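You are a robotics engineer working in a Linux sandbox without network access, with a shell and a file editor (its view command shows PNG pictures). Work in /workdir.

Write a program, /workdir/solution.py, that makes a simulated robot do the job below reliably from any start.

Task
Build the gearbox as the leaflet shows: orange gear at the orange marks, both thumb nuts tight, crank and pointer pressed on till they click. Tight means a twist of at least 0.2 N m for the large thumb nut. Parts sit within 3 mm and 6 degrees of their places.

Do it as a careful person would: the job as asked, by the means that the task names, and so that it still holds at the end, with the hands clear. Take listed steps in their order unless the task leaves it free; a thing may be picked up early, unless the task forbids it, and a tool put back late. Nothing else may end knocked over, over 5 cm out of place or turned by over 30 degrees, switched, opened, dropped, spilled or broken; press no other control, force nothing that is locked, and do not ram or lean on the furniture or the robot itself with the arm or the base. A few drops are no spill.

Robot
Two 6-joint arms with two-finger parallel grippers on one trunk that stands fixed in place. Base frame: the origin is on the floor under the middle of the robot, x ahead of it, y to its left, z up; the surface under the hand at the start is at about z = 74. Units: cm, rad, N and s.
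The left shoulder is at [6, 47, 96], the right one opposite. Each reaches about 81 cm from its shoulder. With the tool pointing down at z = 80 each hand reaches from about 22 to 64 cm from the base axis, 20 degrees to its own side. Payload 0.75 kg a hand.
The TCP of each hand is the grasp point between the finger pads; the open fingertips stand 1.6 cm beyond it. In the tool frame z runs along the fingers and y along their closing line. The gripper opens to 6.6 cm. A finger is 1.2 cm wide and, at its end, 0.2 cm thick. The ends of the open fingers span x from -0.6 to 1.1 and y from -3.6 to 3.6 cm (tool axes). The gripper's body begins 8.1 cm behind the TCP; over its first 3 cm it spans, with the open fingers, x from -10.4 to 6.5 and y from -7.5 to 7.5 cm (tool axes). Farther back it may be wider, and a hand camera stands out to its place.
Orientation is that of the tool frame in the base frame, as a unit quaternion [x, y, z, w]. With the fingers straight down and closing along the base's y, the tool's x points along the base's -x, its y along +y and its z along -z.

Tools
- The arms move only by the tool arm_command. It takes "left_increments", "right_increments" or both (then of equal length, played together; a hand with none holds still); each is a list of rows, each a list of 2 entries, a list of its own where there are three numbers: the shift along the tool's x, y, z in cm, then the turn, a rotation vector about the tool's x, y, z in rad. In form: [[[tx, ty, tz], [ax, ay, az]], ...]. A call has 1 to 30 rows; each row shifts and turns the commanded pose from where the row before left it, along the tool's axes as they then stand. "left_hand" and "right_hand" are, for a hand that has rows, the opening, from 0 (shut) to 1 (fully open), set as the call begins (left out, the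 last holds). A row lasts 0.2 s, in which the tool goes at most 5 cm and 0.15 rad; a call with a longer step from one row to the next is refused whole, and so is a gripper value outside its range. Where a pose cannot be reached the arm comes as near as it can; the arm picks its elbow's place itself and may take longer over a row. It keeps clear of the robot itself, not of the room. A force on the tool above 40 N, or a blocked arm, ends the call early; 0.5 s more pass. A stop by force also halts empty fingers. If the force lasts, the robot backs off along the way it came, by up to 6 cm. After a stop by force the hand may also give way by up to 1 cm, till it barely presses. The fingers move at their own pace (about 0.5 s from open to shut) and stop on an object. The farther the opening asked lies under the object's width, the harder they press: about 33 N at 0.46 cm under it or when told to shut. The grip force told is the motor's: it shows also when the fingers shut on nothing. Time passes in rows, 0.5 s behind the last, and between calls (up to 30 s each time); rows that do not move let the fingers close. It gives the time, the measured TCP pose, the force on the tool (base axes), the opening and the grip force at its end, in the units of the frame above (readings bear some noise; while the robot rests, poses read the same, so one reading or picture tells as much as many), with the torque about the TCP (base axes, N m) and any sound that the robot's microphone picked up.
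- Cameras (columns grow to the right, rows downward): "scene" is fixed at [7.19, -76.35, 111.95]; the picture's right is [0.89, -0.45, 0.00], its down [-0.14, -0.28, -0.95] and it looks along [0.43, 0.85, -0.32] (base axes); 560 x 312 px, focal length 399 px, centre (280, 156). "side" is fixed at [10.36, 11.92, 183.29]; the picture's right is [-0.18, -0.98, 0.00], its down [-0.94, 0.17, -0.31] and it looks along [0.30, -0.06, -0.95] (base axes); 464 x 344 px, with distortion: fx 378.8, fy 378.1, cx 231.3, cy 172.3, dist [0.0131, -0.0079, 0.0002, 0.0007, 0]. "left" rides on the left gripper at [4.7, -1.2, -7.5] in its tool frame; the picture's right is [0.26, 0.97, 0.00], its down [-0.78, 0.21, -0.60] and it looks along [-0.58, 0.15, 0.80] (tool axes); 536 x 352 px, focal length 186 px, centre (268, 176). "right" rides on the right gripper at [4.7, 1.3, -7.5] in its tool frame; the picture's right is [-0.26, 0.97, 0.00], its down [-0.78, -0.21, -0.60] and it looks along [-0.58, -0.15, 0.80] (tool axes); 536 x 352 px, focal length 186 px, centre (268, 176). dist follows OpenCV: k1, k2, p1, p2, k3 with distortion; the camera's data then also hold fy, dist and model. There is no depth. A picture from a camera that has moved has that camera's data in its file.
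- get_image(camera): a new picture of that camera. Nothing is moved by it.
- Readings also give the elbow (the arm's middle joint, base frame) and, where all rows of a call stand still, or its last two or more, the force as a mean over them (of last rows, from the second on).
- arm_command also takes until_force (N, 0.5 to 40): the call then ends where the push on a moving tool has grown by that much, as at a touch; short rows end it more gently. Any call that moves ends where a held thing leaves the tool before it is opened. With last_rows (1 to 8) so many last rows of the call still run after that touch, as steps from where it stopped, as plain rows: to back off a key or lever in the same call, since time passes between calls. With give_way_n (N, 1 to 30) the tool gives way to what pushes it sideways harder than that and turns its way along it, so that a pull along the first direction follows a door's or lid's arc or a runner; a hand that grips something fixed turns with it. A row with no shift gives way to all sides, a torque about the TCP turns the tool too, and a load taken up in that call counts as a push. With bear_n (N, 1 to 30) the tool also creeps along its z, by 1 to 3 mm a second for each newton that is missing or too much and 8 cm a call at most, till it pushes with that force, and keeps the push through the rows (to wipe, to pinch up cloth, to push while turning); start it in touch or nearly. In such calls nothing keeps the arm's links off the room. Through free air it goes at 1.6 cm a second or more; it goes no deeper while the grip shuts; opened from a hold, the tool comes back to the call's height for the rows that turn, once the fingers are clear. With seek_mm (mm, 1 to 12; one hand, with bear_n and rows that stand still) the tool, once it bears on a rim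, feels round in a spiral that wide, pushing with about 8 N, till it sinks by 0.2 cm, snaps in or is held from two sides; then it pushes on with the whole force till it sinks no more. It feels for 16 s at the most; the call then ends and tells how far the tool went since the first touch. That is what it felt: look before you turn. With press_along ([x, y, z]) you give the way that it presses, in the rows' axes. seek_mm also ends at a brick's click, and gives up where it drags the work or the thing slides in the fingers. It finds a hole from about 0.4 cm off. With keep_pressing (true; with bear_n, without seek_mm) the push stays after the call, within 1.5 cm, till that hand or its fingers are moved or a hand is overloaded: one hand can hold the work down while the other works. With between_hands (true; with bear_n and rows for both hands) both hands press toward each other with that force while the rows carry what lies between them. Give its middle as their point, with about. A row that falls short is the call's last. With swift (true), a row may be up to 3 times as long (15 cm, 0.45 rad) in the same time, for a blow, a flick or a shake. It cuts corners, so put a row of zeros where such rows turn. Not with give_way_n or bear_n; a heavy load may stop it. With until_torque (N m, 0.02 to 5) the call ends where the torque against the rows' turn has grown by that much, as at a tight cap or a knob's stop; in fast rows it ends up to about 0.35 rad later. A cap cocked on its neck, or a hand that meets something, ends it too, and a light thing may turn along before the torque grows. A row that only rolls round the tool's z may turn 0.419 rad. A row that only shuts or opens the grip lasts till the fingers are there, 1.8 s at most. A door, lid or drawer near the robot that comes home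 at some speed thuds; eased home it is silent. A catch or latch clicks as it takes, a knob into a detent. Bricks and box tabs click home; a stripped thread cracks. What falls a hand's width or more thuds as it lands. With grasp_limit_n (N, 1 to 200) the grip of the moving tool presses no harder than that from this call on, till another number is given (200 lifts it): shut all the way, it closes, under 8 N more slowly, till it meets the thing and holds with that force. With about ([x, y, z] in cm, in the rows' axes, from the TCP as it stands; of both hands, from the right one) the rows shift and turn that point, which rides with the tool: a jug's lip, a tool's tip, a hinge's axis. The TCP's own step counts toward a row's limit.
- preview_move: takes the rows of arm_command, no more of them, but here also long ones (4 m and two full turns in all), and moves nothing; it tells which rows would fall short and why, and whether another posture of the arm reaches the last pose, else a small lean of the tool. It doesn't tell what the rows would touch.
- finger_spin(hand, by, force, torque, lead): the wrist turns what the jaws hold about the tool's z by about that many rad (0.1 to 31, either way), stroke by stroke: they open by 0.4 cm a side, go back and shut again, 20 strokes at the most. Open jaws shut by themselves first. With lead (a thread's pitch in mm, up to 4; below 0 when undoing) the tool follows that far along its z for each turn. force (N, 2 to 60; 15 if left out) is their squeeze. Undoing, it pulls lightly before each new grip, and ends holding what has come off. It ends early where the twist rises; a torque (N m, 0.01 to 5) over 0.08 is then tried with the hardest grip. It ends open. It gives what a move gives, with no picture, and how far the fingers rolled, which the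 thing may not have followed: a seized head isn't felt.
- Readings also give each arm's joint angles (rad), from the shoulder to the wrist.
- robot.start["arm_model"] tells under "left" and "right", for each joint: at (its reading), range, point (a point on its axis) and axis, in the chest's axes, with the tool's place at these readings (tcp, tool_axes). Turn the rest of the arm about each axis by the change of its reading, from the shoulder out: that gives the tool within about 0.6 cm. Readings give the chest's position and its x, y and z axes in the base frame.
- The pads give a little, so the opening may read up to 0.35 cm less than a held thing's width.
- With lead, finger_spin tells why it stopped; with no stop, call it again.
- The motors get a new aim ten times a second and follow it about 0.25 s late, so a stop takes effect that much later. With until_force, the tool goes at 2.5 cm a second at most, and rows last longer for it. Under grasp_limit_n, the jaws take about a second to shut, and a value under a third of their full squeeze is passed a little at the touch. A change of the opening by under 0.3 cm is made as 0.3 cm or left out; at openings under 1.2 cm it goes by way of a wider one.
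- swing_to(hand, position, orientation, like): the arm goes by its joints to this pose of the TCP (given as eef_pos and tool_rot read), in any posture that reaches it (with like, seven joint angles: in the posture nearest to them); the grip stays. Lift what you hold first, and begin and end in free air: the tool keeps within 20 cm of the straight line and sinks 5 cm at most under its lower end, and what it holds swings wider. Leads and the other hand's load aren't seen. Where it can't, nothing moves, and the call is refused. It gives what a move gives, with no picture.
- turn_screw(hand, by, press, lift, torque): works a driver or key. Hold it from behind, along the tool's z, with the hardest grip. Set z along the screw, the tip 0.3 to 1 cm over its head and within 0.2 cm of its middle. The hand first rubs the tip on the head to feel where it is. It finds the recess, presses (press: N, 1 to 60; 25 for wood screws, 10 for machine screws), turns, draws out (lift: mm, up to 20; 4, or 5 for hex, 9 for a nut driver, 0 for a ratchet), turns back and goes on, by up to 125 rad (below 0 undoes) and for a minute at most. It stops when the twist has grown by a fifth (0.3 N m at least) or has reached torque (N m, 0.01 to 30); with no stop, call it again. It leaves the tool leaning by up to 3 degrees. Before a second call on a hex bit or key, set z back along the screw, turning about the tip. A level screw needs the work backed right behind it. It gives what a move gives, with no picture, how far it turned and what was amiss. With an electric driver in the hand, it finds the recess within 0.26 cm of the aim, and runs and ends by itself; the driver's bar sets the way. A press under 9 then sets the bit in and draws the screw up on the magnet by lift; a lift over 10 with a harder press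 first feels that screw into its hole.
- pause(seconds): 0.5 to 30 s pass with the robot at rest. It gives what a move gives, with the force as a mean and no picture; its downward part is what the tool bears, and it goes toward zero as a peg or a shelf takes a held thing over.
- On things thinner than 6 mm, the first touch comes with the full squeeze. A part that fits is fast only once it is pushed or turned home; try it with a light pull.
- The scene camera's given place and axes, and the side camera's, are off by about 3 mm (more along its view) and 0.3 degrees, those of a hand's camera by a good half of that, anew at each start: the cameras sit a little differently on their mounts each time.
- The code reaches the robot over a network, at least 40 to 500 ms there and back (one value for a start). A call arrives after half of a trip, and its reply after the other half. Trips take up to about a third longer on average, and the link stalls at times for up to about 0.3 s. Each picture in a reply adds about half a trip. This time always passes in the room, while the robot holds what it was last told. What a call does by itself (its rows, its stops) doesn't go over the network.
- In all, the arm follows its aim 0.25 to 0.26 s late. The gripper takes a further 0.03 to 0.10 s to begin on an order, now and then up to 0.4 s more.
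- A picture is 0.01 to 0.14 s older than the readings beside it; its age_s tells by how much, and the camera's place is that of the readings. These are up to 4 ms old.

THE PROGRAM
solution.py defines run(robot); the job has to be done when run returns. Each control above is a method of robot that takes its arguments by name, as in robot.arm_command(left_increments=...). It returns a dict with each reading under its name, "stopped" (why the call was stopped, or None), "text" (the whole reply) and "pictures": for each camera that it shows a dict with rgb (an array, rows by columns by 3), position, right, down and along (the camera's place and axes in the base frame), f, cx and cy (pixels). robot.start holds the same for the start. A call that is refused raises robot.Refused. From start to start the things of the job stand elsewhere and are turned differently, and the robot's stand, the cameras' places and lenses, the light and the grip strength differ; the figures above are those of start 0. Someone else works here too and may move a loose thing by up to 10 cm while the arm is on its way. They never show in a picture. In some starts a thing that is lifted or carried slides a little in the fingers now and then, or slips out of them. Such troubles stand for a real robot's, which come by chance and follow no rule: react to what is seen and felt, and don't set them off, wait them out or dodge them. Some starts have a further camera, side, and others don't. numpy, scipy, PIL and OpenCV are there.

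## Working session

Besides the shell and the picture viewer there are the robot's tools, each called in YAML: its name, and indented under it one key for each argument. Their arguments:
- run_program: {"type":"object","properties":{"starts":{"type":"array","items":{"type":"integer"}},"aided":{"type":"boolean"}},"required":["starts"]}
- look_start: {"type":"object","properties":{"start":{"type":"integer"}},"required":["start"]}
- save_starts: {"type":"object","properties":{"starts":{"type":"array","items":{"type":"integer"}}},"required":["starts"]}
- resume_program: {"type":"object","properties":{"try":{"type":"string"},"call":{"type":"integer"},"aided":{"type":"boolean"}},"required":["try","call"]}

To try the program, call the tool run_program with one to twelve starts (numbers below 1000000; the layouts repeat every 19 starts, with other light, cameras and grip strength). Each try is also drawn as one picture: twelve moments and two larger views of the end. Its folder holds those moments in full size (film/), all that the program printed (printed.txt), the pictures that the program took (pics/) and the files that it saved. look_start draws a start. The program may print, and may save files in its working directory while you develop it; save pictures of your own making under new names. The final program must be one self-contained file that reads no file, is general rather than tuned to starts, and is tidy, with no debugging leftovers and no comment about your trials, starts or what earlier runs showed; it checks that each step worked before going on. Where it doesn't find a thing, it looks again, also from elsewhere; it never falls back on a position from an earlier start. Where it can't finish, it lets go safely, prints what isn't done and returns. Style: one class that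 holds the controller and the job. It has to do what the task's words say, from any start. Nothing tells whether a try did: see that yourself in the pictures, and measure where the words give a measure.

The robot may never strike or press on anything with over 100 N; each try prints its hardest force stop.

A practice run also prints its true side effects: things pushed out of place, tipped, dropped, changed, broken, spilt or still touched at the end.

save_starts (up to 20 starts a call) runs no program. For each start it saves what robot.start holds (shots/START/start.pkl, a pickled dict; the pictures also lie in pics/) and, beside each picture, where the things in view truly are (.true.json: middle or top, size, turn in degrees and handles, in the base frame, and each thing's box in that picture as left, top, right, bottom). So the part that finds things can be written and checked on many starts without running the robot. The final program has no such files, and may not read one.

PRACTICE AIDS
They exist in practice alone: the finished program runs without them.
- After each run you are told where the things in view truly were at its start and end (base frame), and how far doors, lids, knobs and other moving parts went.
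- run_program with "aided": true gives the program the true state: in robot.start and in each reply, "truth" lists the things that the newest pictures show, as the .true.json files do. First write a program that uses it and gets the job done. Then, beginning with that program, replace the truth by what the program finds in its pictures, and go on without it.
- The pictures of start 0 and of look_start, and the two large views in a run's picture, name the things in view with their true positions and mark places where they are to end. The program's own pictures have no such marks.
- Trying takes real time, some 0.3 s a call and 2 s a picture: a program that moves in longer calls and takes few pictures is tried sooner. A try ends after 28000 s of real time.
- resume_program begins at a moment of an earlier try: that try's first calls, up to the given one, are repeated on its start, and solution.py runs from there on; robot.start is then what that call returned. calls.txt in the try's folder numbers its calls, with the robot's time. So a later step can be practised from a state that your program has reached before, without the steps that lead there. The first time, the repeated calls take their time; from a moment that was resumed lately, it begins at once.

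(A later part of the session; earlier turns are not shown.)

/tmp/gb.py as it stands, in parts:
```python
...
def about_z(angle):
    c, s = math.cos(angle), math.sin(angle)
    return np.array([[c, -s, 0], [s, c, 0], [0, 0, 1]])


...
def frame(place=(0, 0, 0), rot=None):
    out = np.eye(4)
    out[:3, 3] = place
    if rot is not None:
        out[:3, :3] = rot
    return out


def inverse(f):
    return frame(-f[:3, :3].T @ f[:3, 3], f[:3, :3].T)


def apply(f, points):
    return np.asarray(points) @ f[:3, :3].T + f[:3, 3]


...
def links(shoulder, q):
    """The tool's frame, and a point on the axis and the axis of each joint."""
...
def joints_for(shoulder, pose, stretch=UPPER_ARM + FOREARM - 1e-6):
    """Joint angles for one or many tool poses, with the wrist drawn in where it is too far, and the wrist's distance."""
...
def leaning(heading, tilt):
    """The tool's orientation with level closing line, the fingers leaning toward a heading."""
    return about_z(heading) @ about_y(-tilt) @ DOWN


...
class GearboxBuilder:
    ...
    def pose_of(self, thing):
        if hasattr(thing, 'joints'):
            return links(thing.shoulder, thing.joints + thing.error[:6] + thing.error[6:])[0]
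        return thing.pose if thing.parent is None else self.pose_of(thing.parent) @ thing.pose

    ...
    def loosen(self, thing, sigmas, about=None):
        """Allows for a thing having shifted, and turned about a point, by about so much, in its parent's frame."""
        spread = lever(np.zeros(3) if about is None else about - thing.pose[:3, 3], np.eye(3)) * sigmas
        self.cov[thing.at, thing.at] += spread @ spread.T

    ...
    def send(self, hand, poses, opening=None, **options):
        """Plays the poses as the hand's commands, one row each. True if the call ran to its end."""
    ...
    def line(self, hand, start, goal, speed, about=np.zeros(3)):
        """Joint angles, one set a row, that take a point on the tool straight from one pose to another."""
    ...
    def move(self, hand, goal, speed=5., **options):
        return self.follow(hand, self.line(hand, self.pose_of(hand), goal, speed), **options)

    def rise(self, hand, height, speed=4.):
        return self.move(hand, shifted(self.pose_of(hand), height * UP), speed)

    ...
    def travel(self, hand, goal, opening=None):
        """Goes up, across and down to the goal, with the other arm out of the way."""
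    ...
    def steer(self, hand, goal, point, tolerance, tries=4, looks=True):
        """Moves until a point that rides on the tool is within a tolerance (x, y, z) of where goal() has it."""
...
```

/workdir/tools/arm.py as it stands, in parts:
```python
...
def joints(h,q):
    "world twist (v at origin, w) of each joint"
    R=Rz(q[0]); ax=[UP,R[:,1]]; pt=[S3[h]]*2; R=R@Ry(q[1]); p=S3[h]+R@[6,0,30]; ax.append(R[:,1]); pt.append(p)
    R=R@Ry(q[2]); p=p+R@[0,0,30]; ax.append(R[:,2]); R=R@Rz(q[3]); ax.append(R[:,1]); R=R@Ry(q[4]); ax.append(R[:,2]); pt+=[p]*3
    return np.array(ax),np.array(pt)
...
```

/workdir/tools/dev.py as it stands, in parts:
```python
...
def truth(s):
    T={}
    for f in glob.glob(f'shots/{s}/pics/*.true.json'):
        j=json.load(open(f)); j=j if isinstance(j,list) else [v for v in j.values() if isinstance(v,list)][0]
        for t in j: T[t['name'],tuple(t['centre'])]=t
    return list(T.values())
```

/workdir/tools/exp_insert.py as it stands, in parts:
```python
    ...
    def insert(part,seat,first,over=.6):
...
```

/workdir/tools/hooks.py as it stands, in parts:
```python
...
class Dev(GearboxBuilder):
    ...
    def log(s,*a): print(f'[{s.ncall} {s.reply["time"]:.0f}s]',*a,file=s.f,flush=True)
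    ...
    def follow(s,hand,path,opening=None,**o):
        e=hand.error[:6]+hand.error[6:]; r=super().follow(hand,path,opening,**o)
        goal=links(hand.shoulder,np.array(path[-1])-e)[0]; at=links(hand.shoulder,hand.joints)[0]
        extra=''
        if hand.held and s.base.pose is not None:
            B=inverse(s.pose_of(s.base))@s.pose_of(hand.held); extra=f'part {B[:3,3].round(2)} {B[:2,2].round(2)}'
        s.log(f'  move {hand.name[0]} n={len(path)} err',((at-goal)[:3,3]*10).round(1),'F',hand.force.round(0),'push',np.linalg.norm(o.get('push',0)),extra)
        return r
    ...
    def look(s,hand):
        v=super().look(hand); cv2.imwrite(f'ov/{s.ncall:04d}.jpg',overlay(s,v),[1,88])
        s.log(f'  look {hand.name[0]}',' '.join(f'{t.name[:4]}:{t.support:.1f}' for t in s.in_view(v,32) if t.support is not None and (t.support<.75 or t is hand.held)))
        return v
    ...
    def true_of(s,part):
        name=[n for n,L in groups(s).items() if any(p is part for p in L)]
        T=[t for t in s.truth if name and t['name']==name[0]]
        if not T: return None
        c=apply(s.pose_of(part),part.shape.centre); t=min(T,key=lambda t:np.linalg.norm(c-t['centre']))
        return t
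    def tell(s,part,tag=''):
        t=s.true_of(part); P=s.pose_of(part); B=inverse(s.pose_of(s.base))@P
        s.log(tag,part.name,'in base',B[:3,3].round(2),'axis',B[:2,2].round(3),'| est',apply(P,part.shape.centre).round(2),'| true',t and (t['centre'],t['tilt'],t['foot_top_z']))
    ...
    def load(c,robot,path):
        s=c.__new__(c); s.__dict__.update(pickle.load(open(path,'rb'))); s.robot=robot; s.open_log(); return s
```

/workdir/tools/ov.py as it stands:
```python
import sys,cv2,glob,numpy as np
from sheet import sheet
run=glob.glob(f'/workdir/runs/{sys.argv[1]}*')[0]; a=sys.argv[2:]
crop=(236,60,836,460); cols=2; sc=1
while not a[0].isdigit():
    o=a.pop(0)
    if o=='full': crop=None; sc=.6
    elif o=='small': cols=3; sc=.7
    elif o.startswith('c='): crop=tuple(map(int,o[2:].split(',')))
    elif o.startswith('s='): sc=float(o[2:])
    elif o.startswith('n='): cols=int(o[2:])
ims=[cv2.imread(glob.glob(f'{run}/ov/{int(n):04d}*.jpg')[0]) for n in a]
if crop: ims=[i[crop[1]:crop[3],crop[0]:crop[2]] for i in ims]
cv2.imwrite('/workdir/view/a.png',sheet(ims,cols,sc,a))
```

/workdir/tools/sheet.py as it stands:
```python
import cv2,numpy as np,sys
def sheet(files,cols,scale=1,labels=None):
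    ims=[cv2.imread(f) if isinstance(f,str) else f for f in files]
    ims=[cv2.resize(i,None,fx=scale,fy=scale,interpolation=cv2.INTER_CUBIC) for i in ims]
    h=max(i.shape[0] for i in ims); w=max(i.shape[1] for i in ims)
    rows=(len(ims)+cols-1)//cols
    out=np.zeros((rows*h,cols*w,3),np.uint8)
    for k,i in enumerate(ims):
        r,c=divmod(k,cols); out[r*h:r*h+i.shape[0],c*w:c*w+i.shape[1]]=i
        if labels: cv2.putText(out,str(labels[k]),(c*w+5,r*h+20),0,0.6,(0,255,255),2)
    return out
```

View /workdir/view/a.png

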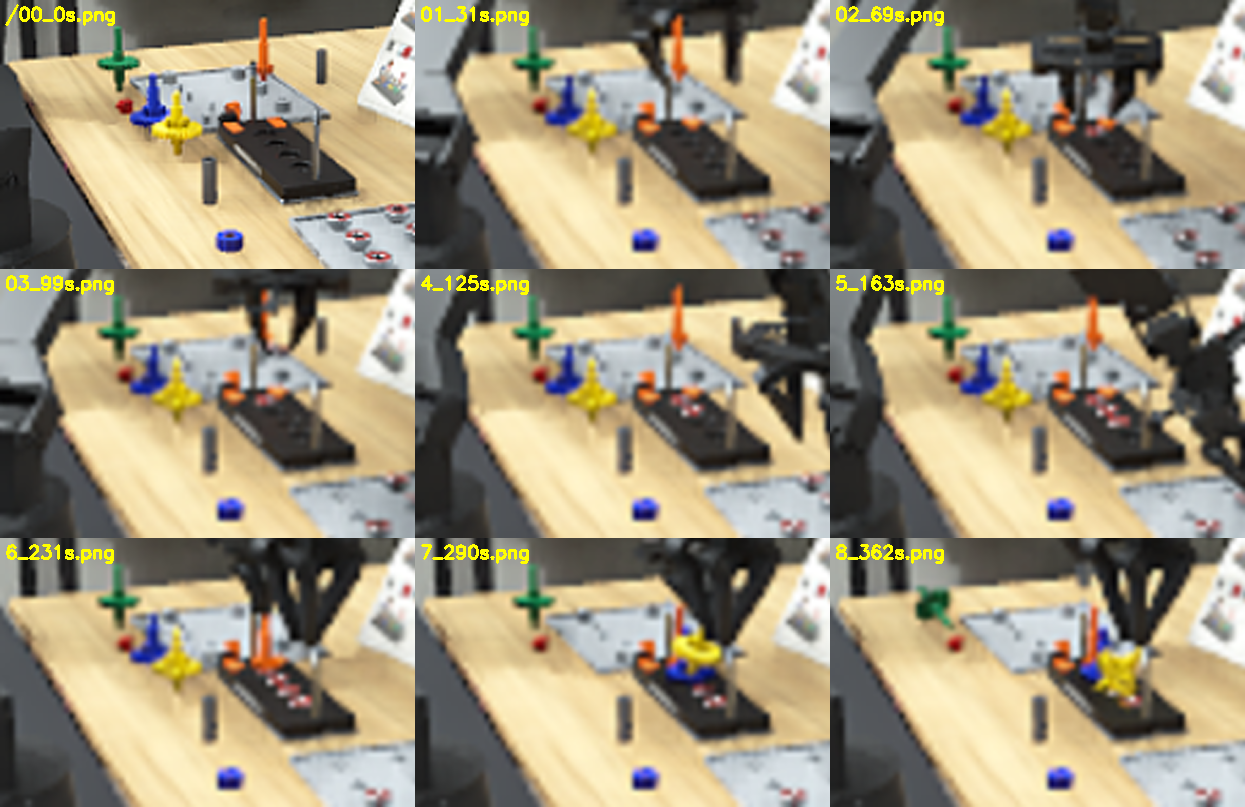

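```bash
cd /workdir && ls runs/011_start14/pics | head -60 | tr '\n' ' '; python -c "
import sys; sys.path.insert(0,'tools')
import cv2,glob,numpy as np
from sheet import sheet
f=sorted(glob.glob('runs/011_start14/pics/*right.png'))
print(len(f))
"; head -20 runs/011_start14/calls.txt | cut -c1-150; awk -F'[[ ]' '($2>=58&&$2<=79)' runs/011_start14/log.txt | cut -c1-150; python tools/ov.py 011_start14 c=336,120,736,400 s=1.05 n=3 19 22 33 36 71 79 105 114 143
```

```text
000_left.json 000_left.png 000_right.json 000_right.png 000_scene.json 000_scene.png 000_side.json 000_side.png 004_left.json 004_left.png 007_right.json 007_right.png 010_left.json 010_left.png 012_left.json 012_left.png 017_right.json 017_right.png 019_right.json 019_right.png 022_right.json 022_right.png 024_right.json 024_right.png 027_right.json 027_right.png 031_right.json 031_right.png 035_right.json 035_right.png 038_right.json 038_right.png 041_right.json 041_right.png 044_right.json 044_right.png 055_right.json 055_right.png 058_right.json 058_right.png 060_right.json 060_right.png 062_right.json 062_right.png 066_right.json 066_right.png 069_right.json 069_right.png 071_right.json 071_right.png 073_right.json 073_right.png 075_right.json 075_right.png 077_right.json 077_right.png 082_right.json 082_right.png 085_right.json 085_right.png 46
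1 1.0 s swing_to
2 5.4 s arm_command
3 5.5 s get_image
4 6.3 s swing_to
5 9.9 s arm_command
6 10.0 s get_image
7 15.7 s arm_command
8 15.8 s get_image
9 19.7 s arm_command
10 19.7 s get_image
11 26.1 s arm_command
12 31.6 s arm_command
13 31.8 s get_image
14 35.6 s arm_command
15 35.7 s get_image
16 41.1 s arm_command
17 41.1 s get_image
18 43.0 s arm_command
19 43.1 s get_image
20 44.6 s arm_command
[58 96s]   look r bear:1.0 bear:0.0
[59 97s]   move r n=2 err [-0.7  1.4  1.2] F [-5. -5.  0.] push 0.0 part [-2.15 -0.06  2.62] [-0.  0.]
[60 97s]   look r bear:1.0 bear:0.0
[61 98s]   move r n=2 err [-1.4 -0.5  0.9] F [ 5.  7. -2.] push 0.0 part [-1.96 -0.13  2.6 ] [ 0. -0.]
[62 98s]   look r bear:1.0 bear:0.0
[63 99s]   move r n=2 err [-1.2 -0.6 -0.5] F [-4. -5.  1.] push 0.0 part [-1.95 -0.13  2.45] [-0.  0.]
[64 99s]   look r bear:1.0 bear:0.0
[64 99s] ABOVE bearing in base [-1.95 -0.12  2.46] axis [-0.002  0.001] | est [44.35  5.52 76.86] | true ([44.3, 5.4, 76.9], 1, [76.5, 77.3])
[65 100s]   move r n=4 err [-0.7 -0.3  0.2] F [-4. -4. -0.] push 0.0 part [-1.97 -0.08  2.03] [-0.  0.]
[66 102s]   move r n=2 err [-0.5  0.2  1.5] F [-2. -3.  1.] push 0.0 part [-2.02 -0.05  1.97] [0. 0.]
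[67 102s]   move r n=2 err [0.1 0.1 0.8] F [-3. -4.  2.] push 1.5 part [-2.01  0.01  1.9 ] [-0. -0.]
[67 102s] LOWER True
[68 102s]   look r bear:1.0 bear:0.0
[68 102s] DOWN bearing in base [-2.    0.04  1.89] axis [-0.004  0.   ] | est [44.51  5.58 76.28] | true ([44.4, 5.5, 76.4], 1, [75.9, 76.8])
[70 106s]   move r n=3 err [0.5 0.5 2.1] F [ 0.  0. -2.] push 0.0 
[71 106s]   look r bear:0.0
[71 106s] LEFT bearing in base [-1.97  0.01  1.91] axis [-0.041  0.014] | est [44.48  5.56 76.31] | true ([44.4, 5.5, 76.3], 2, [75.9, 76.8])
[72 107s]   move r n=2 err [ 0.7 -0.4  2.3] F [-1. -1.  1.] push 0.0 
[73 108s]   move r n=2 err [0.  0.4 3.4] F [-3. -3.  1.] push 0.0 
[74 109s]   move r n=2 err [ 0.3 -0.4 -0.4] F [-4. -4.  2.] push 0.0 
[75 110s]   move r n=3 err [1.3 1.3 2.7] F [-4. -7.  3.] push 0.0 
[76 112s]   move r n=4 err [1.  1.5 3.2] F [ 5.  9. 10.] push 12.0 
[77 112s]   move r n=2 err [ 0.  -0.3  0.2] F [3. 4. 4.] push 3.0 
[78 114s]   move r n=5 err [ 0.2 -0.1  0.2] F [-1.  0. -3.] push 0.0 
[79 114s]   look r 
[79 114s] PRESSED 0.96 bearing in base [-1.99  0.01  1.9 ] axis [-0.043  0.016] | est [44.48  5.58 76.3 ] | true ([44.4, 5.5, 76.3], 2, [75.9, 76.8])
[79 114s] PLAN bearing right cost 1.99 tilt 15.0
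```

View /workdir/view/a.png

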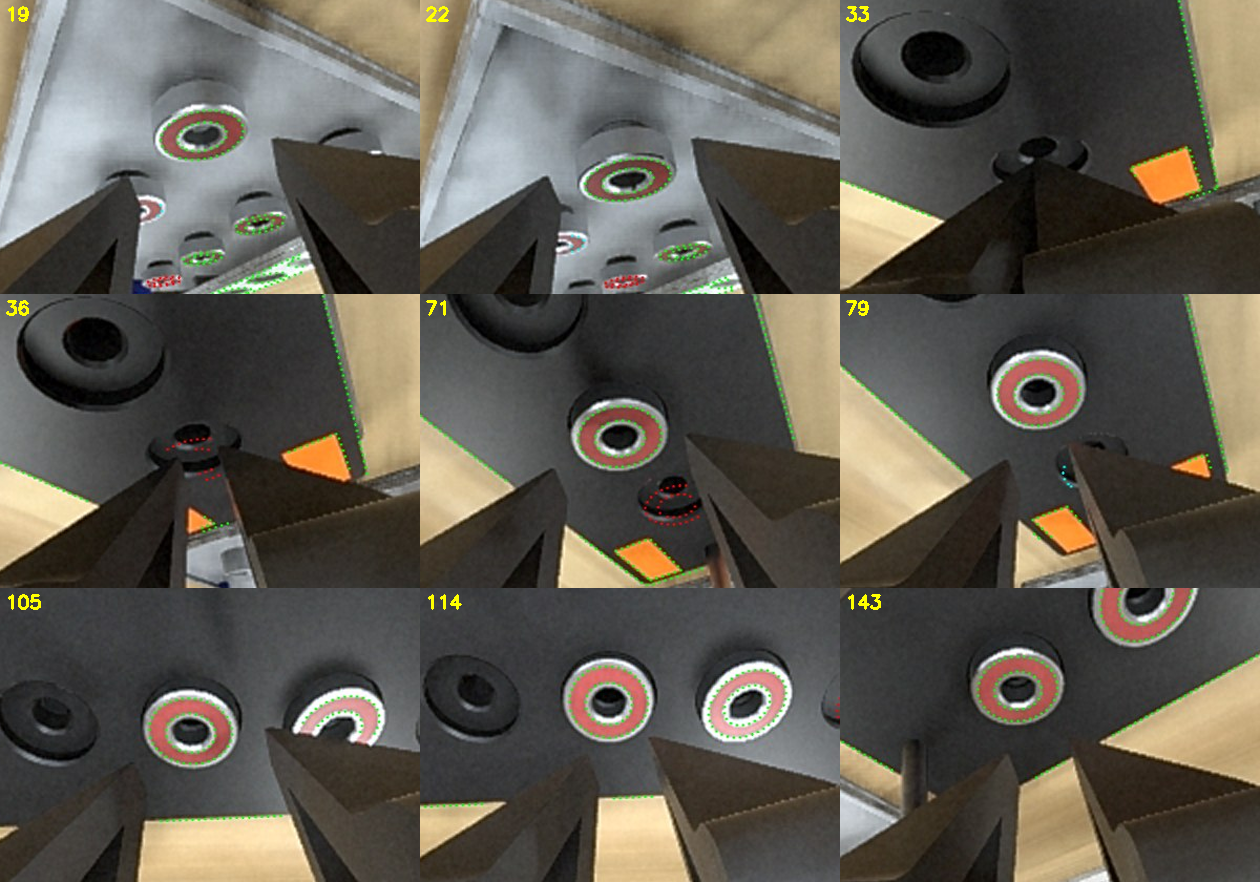

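```bash
cd /workdir && awk -F'[[ ]' '($2>=15&&$2<=25)||($2>=200&&$2<=211)' runs/011_start14/log.txt | cut -c1-400;  awk -F'[[ ]' '($2>=15&&$2<=28)||($2>=148&&$2<=161)' runs/011_start5/log.txt | cut -c1-150
```

```text
[15 36s]   look r 
[15 36s] PLAN bearing right cost 4.02 tilt 36.0
[16 41s]   move r n=22 err [-0.1  1.3  1.1] F [1. 0. 1.] push 0.0 
[17 41s]   look r bear:0.3
[18 43s]   move r n=6 err [-0.3  0.1  0.6] F [-1. -4.  0.] push 0.0 
[19 43s]   look r bear:0.7 bear:0.3
[20 45s]   move r n=4 err [0.1 0.6 1.3] F [-2. -2.  2.] push 0.0 
[21 46s]   move r n=2 err [-0.6  0.5  0. ] F [ 2.  3. -1.] push 0.0 
[22 46s]   look r bear:0.7 bear:0.5 bear:0.4
[24 49s]   move r n=7 err [-0.2 -0.3  1. ] F [ 1.  2. -3.] push 0.0 part [17.56 -6.29  3.53] [-0. -0.]
[25 49s]   look r base:0.6 bear:0.5
[25 49s] in hand [ 0.314 -0.136 -0.213] [-0.005  0.009] 0.0
[200 267s]   look l oran:0.3
[200 267s] LEFT blue gear in base [-1.94 -0.05  1.44] axis [-0.033  0.01 ] | est [44.46  5.62 79.28] | true ([44.5, 5.6, 79.2], 2, [75.2, 83.2])
[200 267s] PLAN yellow gear left cost 0.62 tilt 8.0
[201 273s]   move l n=27 err [0.2 0.5 0.3] F [0. 0. 1.] push 0.0 
[202 273s]   look l 
[203 275s]   move l n=6 err [-0.5 -1.5 -0.3] F [ 1. -0.  2.] push 0.0 
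[204 275s]   look l 
[205 276s]   move l n=4 err [-0.6 -0.6  0.2] F [ 0. -1.  1.] push 0.0 
[206 276s]   look l 
[208 280s]   move l n=7 err [-1.3 -0.2 -0.9] F [ 0.  0. -2.] push 0.0 part [-32.46 -14.76   2.33] [0. 0.]
[209 280s]   look l yell:0.9
[209 280s] in hand [ 0.108  0.046 -0.028] [-0.006 -0.001] 0.85
[210 282s]   !! arm_command stopped in row 6 (left hand): the held thing left the tool; the commanded pose is now the measured one {'stopped in row 6 (left hand)': 'the held thing left the tool; the commanded pose is now the measured one'} 
[210 282s]   move l n=38 err [-161.1  340.    82.4] F [ 0.  0. -2.] push 0.0 part [-32.4  -14.87  12.1 ] [0. 0.]
[211 282s]   look l yell:0.0
[15 35s]   look r 
[15 35s] PLAN bearing right cost 3.26 tilt 29.0
[17 43s]   move r n=31 err [ 1.4 -3.6  1.1] F [ 1. -0.  1.] push 0.0 
[18 43s]   look r 
[19 45s]   move r n=6 err [-0.1  0.3  0.6] F [0. 0. 1.] push 0.0 
[20 45s]   look r 
[21 46s]   move r n=4 err [-0.9  0.1 -1. ] F [0. 0. 0.] push 0.0 
[22 47s]   move r n=2 err [-0.5 -0.3 -1.3] F [ 2.  1. -2.] push 0.0 
[23 48s]   move r n=2 err [-0.1 -0.3 -1. ] F [ 2.  1. -2.] push 0.0 
[24 49s]   move r n=2 err [-0.6 -0.2 -0.7] F [ 1.  2. -2.] push 0.0 
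[25 49s]   look r 
[27 52s]   move r n=7 err [-1.5 -1.2 -1.7] F [ 3.  1. -2.] push 0.0 part [19.85 -1.34  3.19] [-0. -0.]
[28 52s]   look r bear:1.0
[28 52s] in hand [-0.043 -0.004  0.1  ] [0.01  0.002] 2.48
[148 189s]   look r 
[148 189s] PRESSED 0.85 bearing in base [6.06 0.01 1.77] axis [ 0.008 -0.085] | est [45.94 -4.77 76.18] | true ([46.0, -4.6, 76.1], 5, [75.6, 76.6])
[148 189s] SAVED bearings
[148 189s] PLAN orange gear left cost 0.12 tilt 8.0
[149 196s]   move r n=29 err [ 1.8 -1.   1. ] F [2. 1. 1.] push 0.0 
[150 200s]   move l n=19 err [-1.6  0.5 -1.5] F [-1.  0.  2.] push 0.0 
[151 200s]   look l 
[152 202s]   move l n=6 err [-1.  -0.1 -0.3] F [ 1. -1.  1.] push 0.0 
[153 202s]   look l 
[154 204s]   move l n=4 err [-1.7  0.  -2.5] F [-3.  1.  1.] push 0.0 
[155 205s]   move l n=2 err [ 0.7 -0.   2.2] F [ 3. -1. -1.] push 0.0 
[156 206s]   move l n=2 err [ 0.6 -0.   2. ] F [-1. -0. -0.] push 0.0 
[157 206s]   move l n=2 err [-0.1  0.4  0.9] F [1. 0. 1.] push 0.0 
[158 206s]   look l 
[160 210s]   move l n=7 err [ 1.4 -0.4  0.8] F [-0. -1. -2.] push 0.0 part [-32.4    9.21   3.01] [ 0. -0.]
[161 210s]   look l oran:0.9
[161 210s] in hand [ 0.074 -0.043 -0.01 ] [0.001 0.007] 0.84
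```

```bash
cd /workdir && cp solution.py tools/exp_all.py && cat > solution.py <<'E'
import sys; sys.path.insert(0,'/workdir/tools')
from hooks import *
def work(b,h,part,x,force,twist=0,sway=0):
    target=lambda: b.pose_of(b.base)@frame([x,0,1.7]); point=lambda: apply(b.pose_of(part),[0,0,.8])
    v=(target()[:3,3]-h.shoulder); like=leaning(math.atan2(v[1],v[0]),.25)
    corner=FINGERTIP+[.49,0,0]
    above=lambda z,a=0: frame(point()+z*UP-about_z(a)@like@corner,about_z(a)@like)
    b.travel(h,above(2.),1.7) if np.linalg.norm(b.pose_of(h)[:3,3]-point())>5 else b.move(h,above(2.),opening=1.7,free=True)
    b.look(h); b.tell(part,'BEFORE')
    b.steer(h,lambda:above(.25),corner,[.12,.12,.2],looks=False); b.move(h,above(-.1),1.5)
    q=lambda a=0: joints_for(h.shoulder,above(-.15,a))[0]
    b.follow(h,[q()]*4,push=-force*UP)
    if twist:
        for a in (twist,-twist,0):
            path=b.line(h,b.pose_of(h),above(-.15,a),8.,corner)
            for k in range(0,len(path),100): hold(b,h,path,[-force*UP]*len(path))
    if sway:
        A=np.arange(1,17)*np.pi/4
        hold(b,h,[q()]*17,[[sway*np.cos(a),sway*np.sin(a),-force] for a in A]+[[0,0,-force]])
    lv=apply(b.pose_of(h),corner)[2]-target()[2,3]
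    b.follow(h,[joints_for(h.shoulder,b.pose_of(h))[0]]*2,push=-force/4*UP); b.rise(h,2.)
    b.loosen(part,[.04,.04,.1,.08,.08,0]); b.look(h); b.tell(part,f'AFTER F{force} tw{twist} sw{sway} level {lv:.2f} yaw {b.true_of(part)["yaw"]}')
def hold(b,hand,path,pushes):
    path=np.array(path)-hand.error[:6]-hand.error[6:]
    mark,way,poses=hand.joints.copy(),np.zeros(6),[]
    for q,p in zip(path,pushes):
        moved=np.abs(q-mark)>7e-4; way[moved],mark[moved]=np.sign(q-mark)[moved],q[moved]
        bend=sag(hand.shoulder,q,np.array(p,float)); poses.append(links(hand.shoulder,q-bend-hand.bias+way*(FRICTION+LOAD_FRICTION*np.abs(bend)))[0])
    b.send(hand,poses); b.log('   hold F',hand.force)
def run(robot):
    b=Dev.load(robot,'/workdir/runs/011_start14/bearings.pkl'); L,R=b.hands
    inb={round((inverse(b.pose_of(b.base))@b.pose_of(t))[0,3]):t for t in b.bearings if t.parent is b.base}
    inb[-6].pose=None
    work(b,R,inb[6],6,25); work(b,R,inb[6],6,5,twist=.4); work(b,R,inb[6],6,6,sway=2.5)
    work(b,R,inb[-2],-2,6,sway=2.5); work(b,R,inb[-2],-2,5,twist=.4); work(b,R,inb[-2],-2,25)
    work(b,R,inb[2],2,6,sway=2.5); work(b,R,inb[2],2,5,twist=.4)
E
```

```text
(no output)
```

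resume_program:
  try: "011_start14"
  call: 143
  aided: true

```text
start 14: the program ran to its end; ended at 335 s after 101 calls; force stops 1, the hardest at 40 N; side effects: none; picture: runs/012_start14/film.png
truly, at the start (base frame, cm): gearbox base middle [44.6, 3.6, 79.0], turned -87.0 degrees; orange gear shaft middle [41.7, 23.2, 79.0], turned 36.0 degrees; blue gear shaft middle [52.5, 32.5, 78.2], turned 34.0 degrees; yellow gear shaft middle [28.6, 35.2, 77.8], turned -146.0 degrees; green gear shaft middle [44.9, 51.3, 78.6], turned -15.0 degrees; red-sealed bearing middle [45.4, -14.2, 75.3], turned -90.0 degrees; red-sealed bearing middle [45.4, -19.2, 75.3], turned -90.0 degrees; red-sealed bearing middle [45.4, -24.2, 75.3], turned -90.0 degrees; red-sealed bearing middle [45.4, -29.2, 75.3], turned -90.0 degrees; red-sealed bearing middle [39.2, -14.2, 75.3], turned -90.0 degrees; red-sealed bearing middle [39.2, -19.2, 75.3], turned -90.0 degrees; red-sealed bearing middle [39.2, -24.2, 75.3], turned -90.0 degrees; red-sealed bearing middle [39.2, -29.2, 75.3], turned -90.0 degrees; bearing bridge middle [51.7, -24.2, 75.8], turned -90.0 degrees; pillar sleeve middle [28.9, 2.5, 76.5], turned -16.0 degrees; pillar sleeve middle [57.0, 39.6, 76.5], turned 91.0 degrees
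truly, at the end (base frame, cm): gearbox base middle [44.3, 1.9, 79.0], turned -100.0 degrees; orange gear shaft middle [41.7, 23.2, 79.0], turned 36.0 degrees; blue gear shaft middle [52.5, 32.5, 78.2], turned 34.0 degrees; yellow gear shaft middle [28.6, 35.2, 77.8], turned -146.0 degrees; green gear shaft middle [44.9, 51.3, 78.6], turned -15.0 degrees; red-sealed bearing middle [44.7, 3.9, 76.1], turned -82.0 degrees; red-sealed bearing middle [43.3, -4.0, 76.3], turned -100.0 degrees; red-sealed bearing middle [45.7, -24.6, 75.3], turned -90.0 degrees; red-sealed bearing middle [45.7, -29.6, 75.3], turned -90.0 degrees; red-sealed bearing middle [39.6, -14.7, 75.3], turned -104.0 degrees; red-sealed bearing middle [44.0, -0.1, 76.1], turned -86.0 degrees; red-sealed bearing middle [39.5, -24.6, 75.3], turned -90.0 degrees; red-sealed bearing middle [39.5, -29.5, 75.3], turned -90.0 degrees; bearing bridge middle [51.9, -24.4, 75.8], turned -90.0 degrees; pillar sleeve middle [28.9, 2.5, 76.5], turned -16.0 degrees; pillar sleeve middle [57.0, 39.6, 76.5], turned 91.0 degrees
```

```bash
cd /workdir && grep  'AFTER\|BEFORE\|!!\|hold\|push [1-9]' runs/012_start14/log.txt | cut -c1-190
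```

```text
[145 198s] BEFORE bearing in base [6.02 0.   1.94] axis [0.038 0.018] | est [44.88 -2.45 76.31] | true ([44.8, -2.4, 76.3], 3, [75.8, 76.8])
[151 209s]   !! arm_command stopped in row 4 (right hand): the force on the tool passed its limit at 40 N (the readings are from after the stop); the commanded pose is now the measured one {
[151 209s]   move r n=4 err [ 4.6  4.  12.7] F [0. 0. 0.] push 25.0 
[152 210s]   move r n=2 err [ 0.1 -0.5  0.5] F [ 2.  2. -2.] push 6.25 
[154 211s] AFTER F25 tw0 sw0 level 2.15 yaw -92.0 bearing in base [6.12 0.1  2.02] axis [0.138 0.077] | est [45.01 -2.58 76.39] | true ([45.1, -2.8, 76.3], 3, [75.8, 76.8])
[158 216s] BEFORE bearing in base [6.13 0.11 2.03] axis [0.104 0.048] | est [45.01 -2.58 76.4 ] | true ([45.1, -2.8, 76.3], 3, [75.8, 76.8])
[164 226s]   move r n=4 err [0.7 3.5 4.2] F [7. 7. 6.] push 5.0 
[165 228s]    hold F [-4.6 -5.1  8.3]
[166 231s]    hold F [4.1 2.7 2.3]
[167 233s]    hold F [ 5.   7.2 -0.6]
[168 234s]   move r n=2 err [0.2 0.5 0.1] F [2. 2. 0.] push 1.25 
[170 236s] AFTER F5 tw0.4 sw0 level 0.46 yaw -97.0 bearing in base [6.13 0.11 2.03] axis [0.104 0.048] | est [45.01 -2.58 76.4 ] | true ([44.1, -3.8, 76.3], 3, [75.8, 76.8])
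[172 237s] BEFORE bearing in base [6.13 0.11 2.03] axis [0.104 0.048] | est [45.01 -2.59 76.4 ] | true ([44.1, -3.8, 76.3], 3, [75.8, 76.8])
[175 241s]   move r n=4 err [-1.7 -0.6 -2.4] F [6. 6. 1.] push 6.0 
[176 245s]    hold F [3.4 4.4 0.6]
[177 246s]   move r n=2 err [-0.4  0.2 -2.1] F [4. 5. 0.] push 1.5 
[179 248s] AFTER F6 tw0 sw2.5 level 0.66 yaw -99.0 bearing in base [6.13 0.11 2.03] axis [0.104 0.048] | est [45.01 -2.59 76.4 ] | true ([43.9, -3.9, 76.3], 3, [75.8, 76.8])
[181 252s] BEFORE bearing in base [-1.91 -0.01  1.97] axis [-0.04  0.02] | est [44.46  5.5  76.36] | true ([45.0, 4.0, 76.3], 2, [75.9, 76.8])
[187 260s]   !! arm_command None {} OUT OF REACH
[187 260s]   move r n=4 err [-2.4 -4.  -2.1] F [3. 3. 5.] push 6.0 
[188 261s]   !! arm_command None {} OUT OF REACH
[188 261s]    hold F [2.2 1.4 5.2]
[189 262s]   move r n=2 err [0.3 1.3 0.6] F [ 4.  6. -2.] push 1.5 
[191 264s] AFTER F6 tw0 sw2.5 level 0.66 yaw -97.0 bearing in base [-1.91 -0.01  1.97] axis [-0.04  0.02] | est [44.46  5.5  76.36] | true ([45.1, 4.1, 76.2], 9, [75.5, 76.9])
[193 265s] BEFORE bearing in base [-1.91 -0.01  1.97] axis [-0.039  0.02 ] | est [44.46  5.5  76.36] | true ([45.1, 4.1, 76.2], 9, [75.5, 76.9])
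[199 274s]   move r n=4 err [-2.3 -2.4 -2.1] F [3. 4. 4.] push 5.0 
[200 276s]    hold F [ 2.8  3.6 -1.3]
[201 279s]    hold F [ 1.4  2.  -2.1]
[202 281s]    hold F [-1.7 -1.3  0.6]
[203 282s]   move r n=2 err [0.2 1.  2.6] F [ 0.  2. -2.] push 1.25 
[205 284s] AFTER F5 tw0.4 sw0 level 1.05 yaw -97.0 bearing in base [-1.91 -0.01  1.97] axis [-0.039  0.02 ] | est [44.46  5.5  76.36] | true ([45.1, 4.1, 76.2], 9, [75.5, 76.9])
[209 288s] BEFORE bearing in base [-1.91 -0.01  1.97] axis [-0.039  0.02 ] | est [44.46  5.5  76.36] | true ([45.1, 4.1, 76.2], 9, [75.5, 76.9])
[215 296s]   !! arm_command None {} OUT OF REACH
[215 296s]   move r n=4 err [-3.7 -5.6 -2.6] F [-3. -5.  2.] push 25.0 
[216 297s]   move r n=2 err [-0.1 -0.7 -0.4] F [-1. -2.  1.] push 6.25 
[218 299s] AFTER F25 tw0 sw0 level 0.66 yaw -97.0 bearing in base [-1.91 -0.01  1.97] axis [-0.039  0.02 ] | est [44.46  5.5  76.36] | true ([45.1, 4.1, 76.2], 8, [75.5, 76.8])
[222 304s] BEFORE bearing in base [2.05 0.04 1.68] axis [ 0.024 -0.047] | est [44.69  1.52 76.07] | true ([44.5, 0.1, 76.1], 3, [75.6, 76.6])
[228 311s]   move r n=4 err [-0.   0.3  0.4] F [2. 2. 9.] push 6.0 
[229 315s]    hold F [-0.3 -2.8  3.2]
[230 317s]   move r n=2 err [0.9 0.4 0.9] F [1. 0. 1.] push 1.5 
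[232 319s] AFTER F6 tw0 sw2.5 level 0.43 yaw -84.0 bearing in base [2.05 0.04 1.68] axis [ 0.024 -0.047] | est [44.69  1.52 76.07] | true ([44.3, 0.0, 76.0], 1, [75.6, 76.5])
[234 320s] BEFORE bearing in base [2.05 0.04 1.68] axis [ 0.024 -0.047] | est [44.69  1.52 76.07] | true ([44.3, 0.0, 76.0], 1, [75.6, 76.5])
[238 325s]   move r n=4 err [-0.1 -0.7  0.3] F [-1. -2.  4.] push 5.0 
[239 327s]    hold F [-2.8 -3.3  3.5]
[240 330s]    hold F [ 0.1 -2.   2.5]
[241 332s]    hold F [4.1 4.  0.7]
[242 333s]   move r n=2 err [0.1 0.1 0. ] F [3. 3. 3.] push 1.25 
[244 335s] AFTER F5 tw0.4 sw0 level 0.39 yaw -86.0 bearing in base [2.05 0.04 1.68] axis [ 0.024 -0.047] | est [44.69  1.52 76.07] | true ([44.0, -0.1, 76.1], 2, [75.6, 76.5])
```

```bash
cd /workdir && python - <<'E'
import sys; sys.path.insert(0,'tools')
import dev
for s in range(19):
    T=dev.truth(s); g=lambda n:[t for t in T if t['name']==n]
    b=g('gearbox base')[0]; br=g('bearing bridge')
    print(s,'base',b['centre'][:2],b['yaw'],'bridge',br and (br[0]['centre'][:2],br[0]['yaw']),'sl',[t['centre'][:2] for t in g('pillar sleeve')],'gears',[(t['centre'][:2],t['tilt']) for t in T if 'shaft' in t['name']])
E
```

```text
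0 base [43.4, 4.3] -82.0 bridge ([50.9, -24.2], -94.0) sl [[24.8, 46.7], [48.1, 36.1]] gears [([53.8, 17.0], 0), ([28.2, 33.2], 0), ([67.5, 39.3], 0), ([47.7, 30.5], 55)]
1 base [46.0, 6.3] -82.0 bridge ([51.6, -23.8], -85.0) sl [[28.9, 25.2], [35.3, 9.0]] gears [([61.0, 43.3], 0), ([39.5, 27.3], 0), ([39.3, 46.4], 14), ([63.9, 34.1], 0)]
2 base [48.1, -0.3] -86.0 bridge ([56.5, -28.3], -86.0) sl [[56.1, 9.8], [49.5, 35.0]] gears [([42.7, 35.1], 0), ([49.1, 17.7], 0), ([30.9, 25.4], 0), ([65.0, 30.5], 0)]
3 base [48.7, 4.9] -109.0 bridge ([56.2, -23.6], -90.0) sl [[46.3, 42.6], [50.5, 43.1]] gears [([37.9, 38.6], 0), ([62.2, 35.8], 0), ([33.2, 26.2], 0), ([54.3, 54.8], 0)]
4 base [45.6, 6.7] -89.0 bridge ([52.5, -23.0], -94.0) sl [[28.5, 28.8], [61.4, 33.6]] gears [([54.7, 8.9], 0), ([33.3, 10.1], 0), ([57.3, 40.8], 0), ([41.1, 56.2], 0)]
5 base [46.2, 1.4] -91.0 bridge ([56.3, -28.9], -93.0) sl [[64.0, 31.5], [34.8, -6.4]] gears [([56.0, 33.6], 0), ([35.6, 18.0], 0), ([36.1, 9.5], 0), ([36.1, 37.8], 0)]
6 base [53.3, 15.2] -88.0 bridge ([61.5, -13.1], -89.0) sl [[33.5, 31.3], [53.1, 65.2]] gears [([60.3, 54.3], 0), ([61.0, 39.0], 0), ([41.3, 61.4], 0), ([42.1, 26.5], 0)]
7 base [50.3, 0.3] -68.0 bridge ([55.4, -28.2], -87.0) sl [[66.8, 24.2], [37.3, 8.8]] gears [([67.2, 41.7], 0), ([32.6, 1.4], 0), ([56.4, 22.1], 0), ([31.3, 31.1], 0)]
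8 base [49.8, -1.1] -81.0 bridge ([56.7, -28.3], -89.0) sl [[40.0, 27.5], [31.6, 37.2]] gears [([32.1, 22.3], 0), ([36.8, 6.2], 0), ([64.9, 35.5], 0), ([57.5, 23.1], 0)]
9 base [45.4, -6.2] -87.0 bridge ([55.6, -33.4], -92.0) sl [[51.2, 28.1], [51.6, 42.2]] gears [([55.5, 16.7], 0), ([34.4, -2.0], 0), ([33.2, 23.2], 0), ([42.8, 40.7], 0)]
10 base [44.8, 14.1] -83.0 bridge ([55.5, -13.0], -87.0) sl [[33.5, 19.3], [54.0, 15.2]] gears [([60.9, 50.9], 0), ([69.3, 46.1], 0), ([34.6, 46.7], 0), ([32.2, 56.6], 0)]
11 base [53.9, 9.4] -105.0 bridge ([60.3, -18.5], -90.0) sl [[40.1, 20.5], [41.5, 7.4]] gears [([55.9, 55.4], 0), ([58.4, 31.7], 0), ([44.2, 58.9], 0), ([39.1, 29.0], 0)]
12 base [52.0, 5.0] -90.0 bridge ([61.1, -24.2], -93.0) sl [[36.0, 10.3], [50.9, 53.1]] gears [([68.6, 33.4], 0), ([62.3, 14.6], 0), ([54.9, 27.2], 0), ([36.5, 25.6], 0)]
13 base [43.8, -5.6] -83.0 bridge ([50.8, -35.5], -100.0) sl [[22.3, 22.2], [30.1, 20.1]] gears [([49.9, 27.5], 0), ([27.9, 31.0], 0), ([48.7, 42.0], 0), ([32.2, 42.4], 0)]
14 base [44.6, 3.6] -87.0 bridge ([51.7, -24.2], -90.0) sl [[28.9, 2.5], [57.0, 39.6]] gears [([41.7, 23.2], 0), ([52.5, 32.5], 0), ([28.6, 35.2], 0), ([44.9, 51.3], 0)]
15 base [49.0, 3.7] -95.0 bridge ([55.3, -23.5], -90.0) sl [[34.7, 9.0], [40.1, 43.0]] gears [([68.1, 45.7], 0), ([33.5, 0.4], 0), ([58.0, 53.4], 0), ([63.9, 33.7], 0)]
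16 base [47.2, 10.9] -88.0 bridge ([56.7, -18.6], -87.0) sl [[35.6, 39.3], [50.8, 31.0]] gears [([39.5, 54.7], 0), ([32.0, 7.6], 0), ([67.3, 44.7], 0), ([57.5, 36.8], 0)]
17 base [49.0, 4.5] -98.0 bridge ([55.4, -23.1], -91.0) sl [[45.5, 43.0], [40.2, 43.0]] gears [([35.1, 12.7], 0), ([52.1, 39.9], 0), ([47.3, 56.0], 0), ([31.2, 3.5], 0)]
18 base [49.0, 1.0] -91.0 bridge ([55.5, -28.6], -94.0) sl [[60.0, 49.3], [52.9, 22.0]] gears [([57.0, 20.4], 0), ([29.9, 46.7], 0), ([64.7, 34.7], 0), ([32.6, 28.5], 0)]
```

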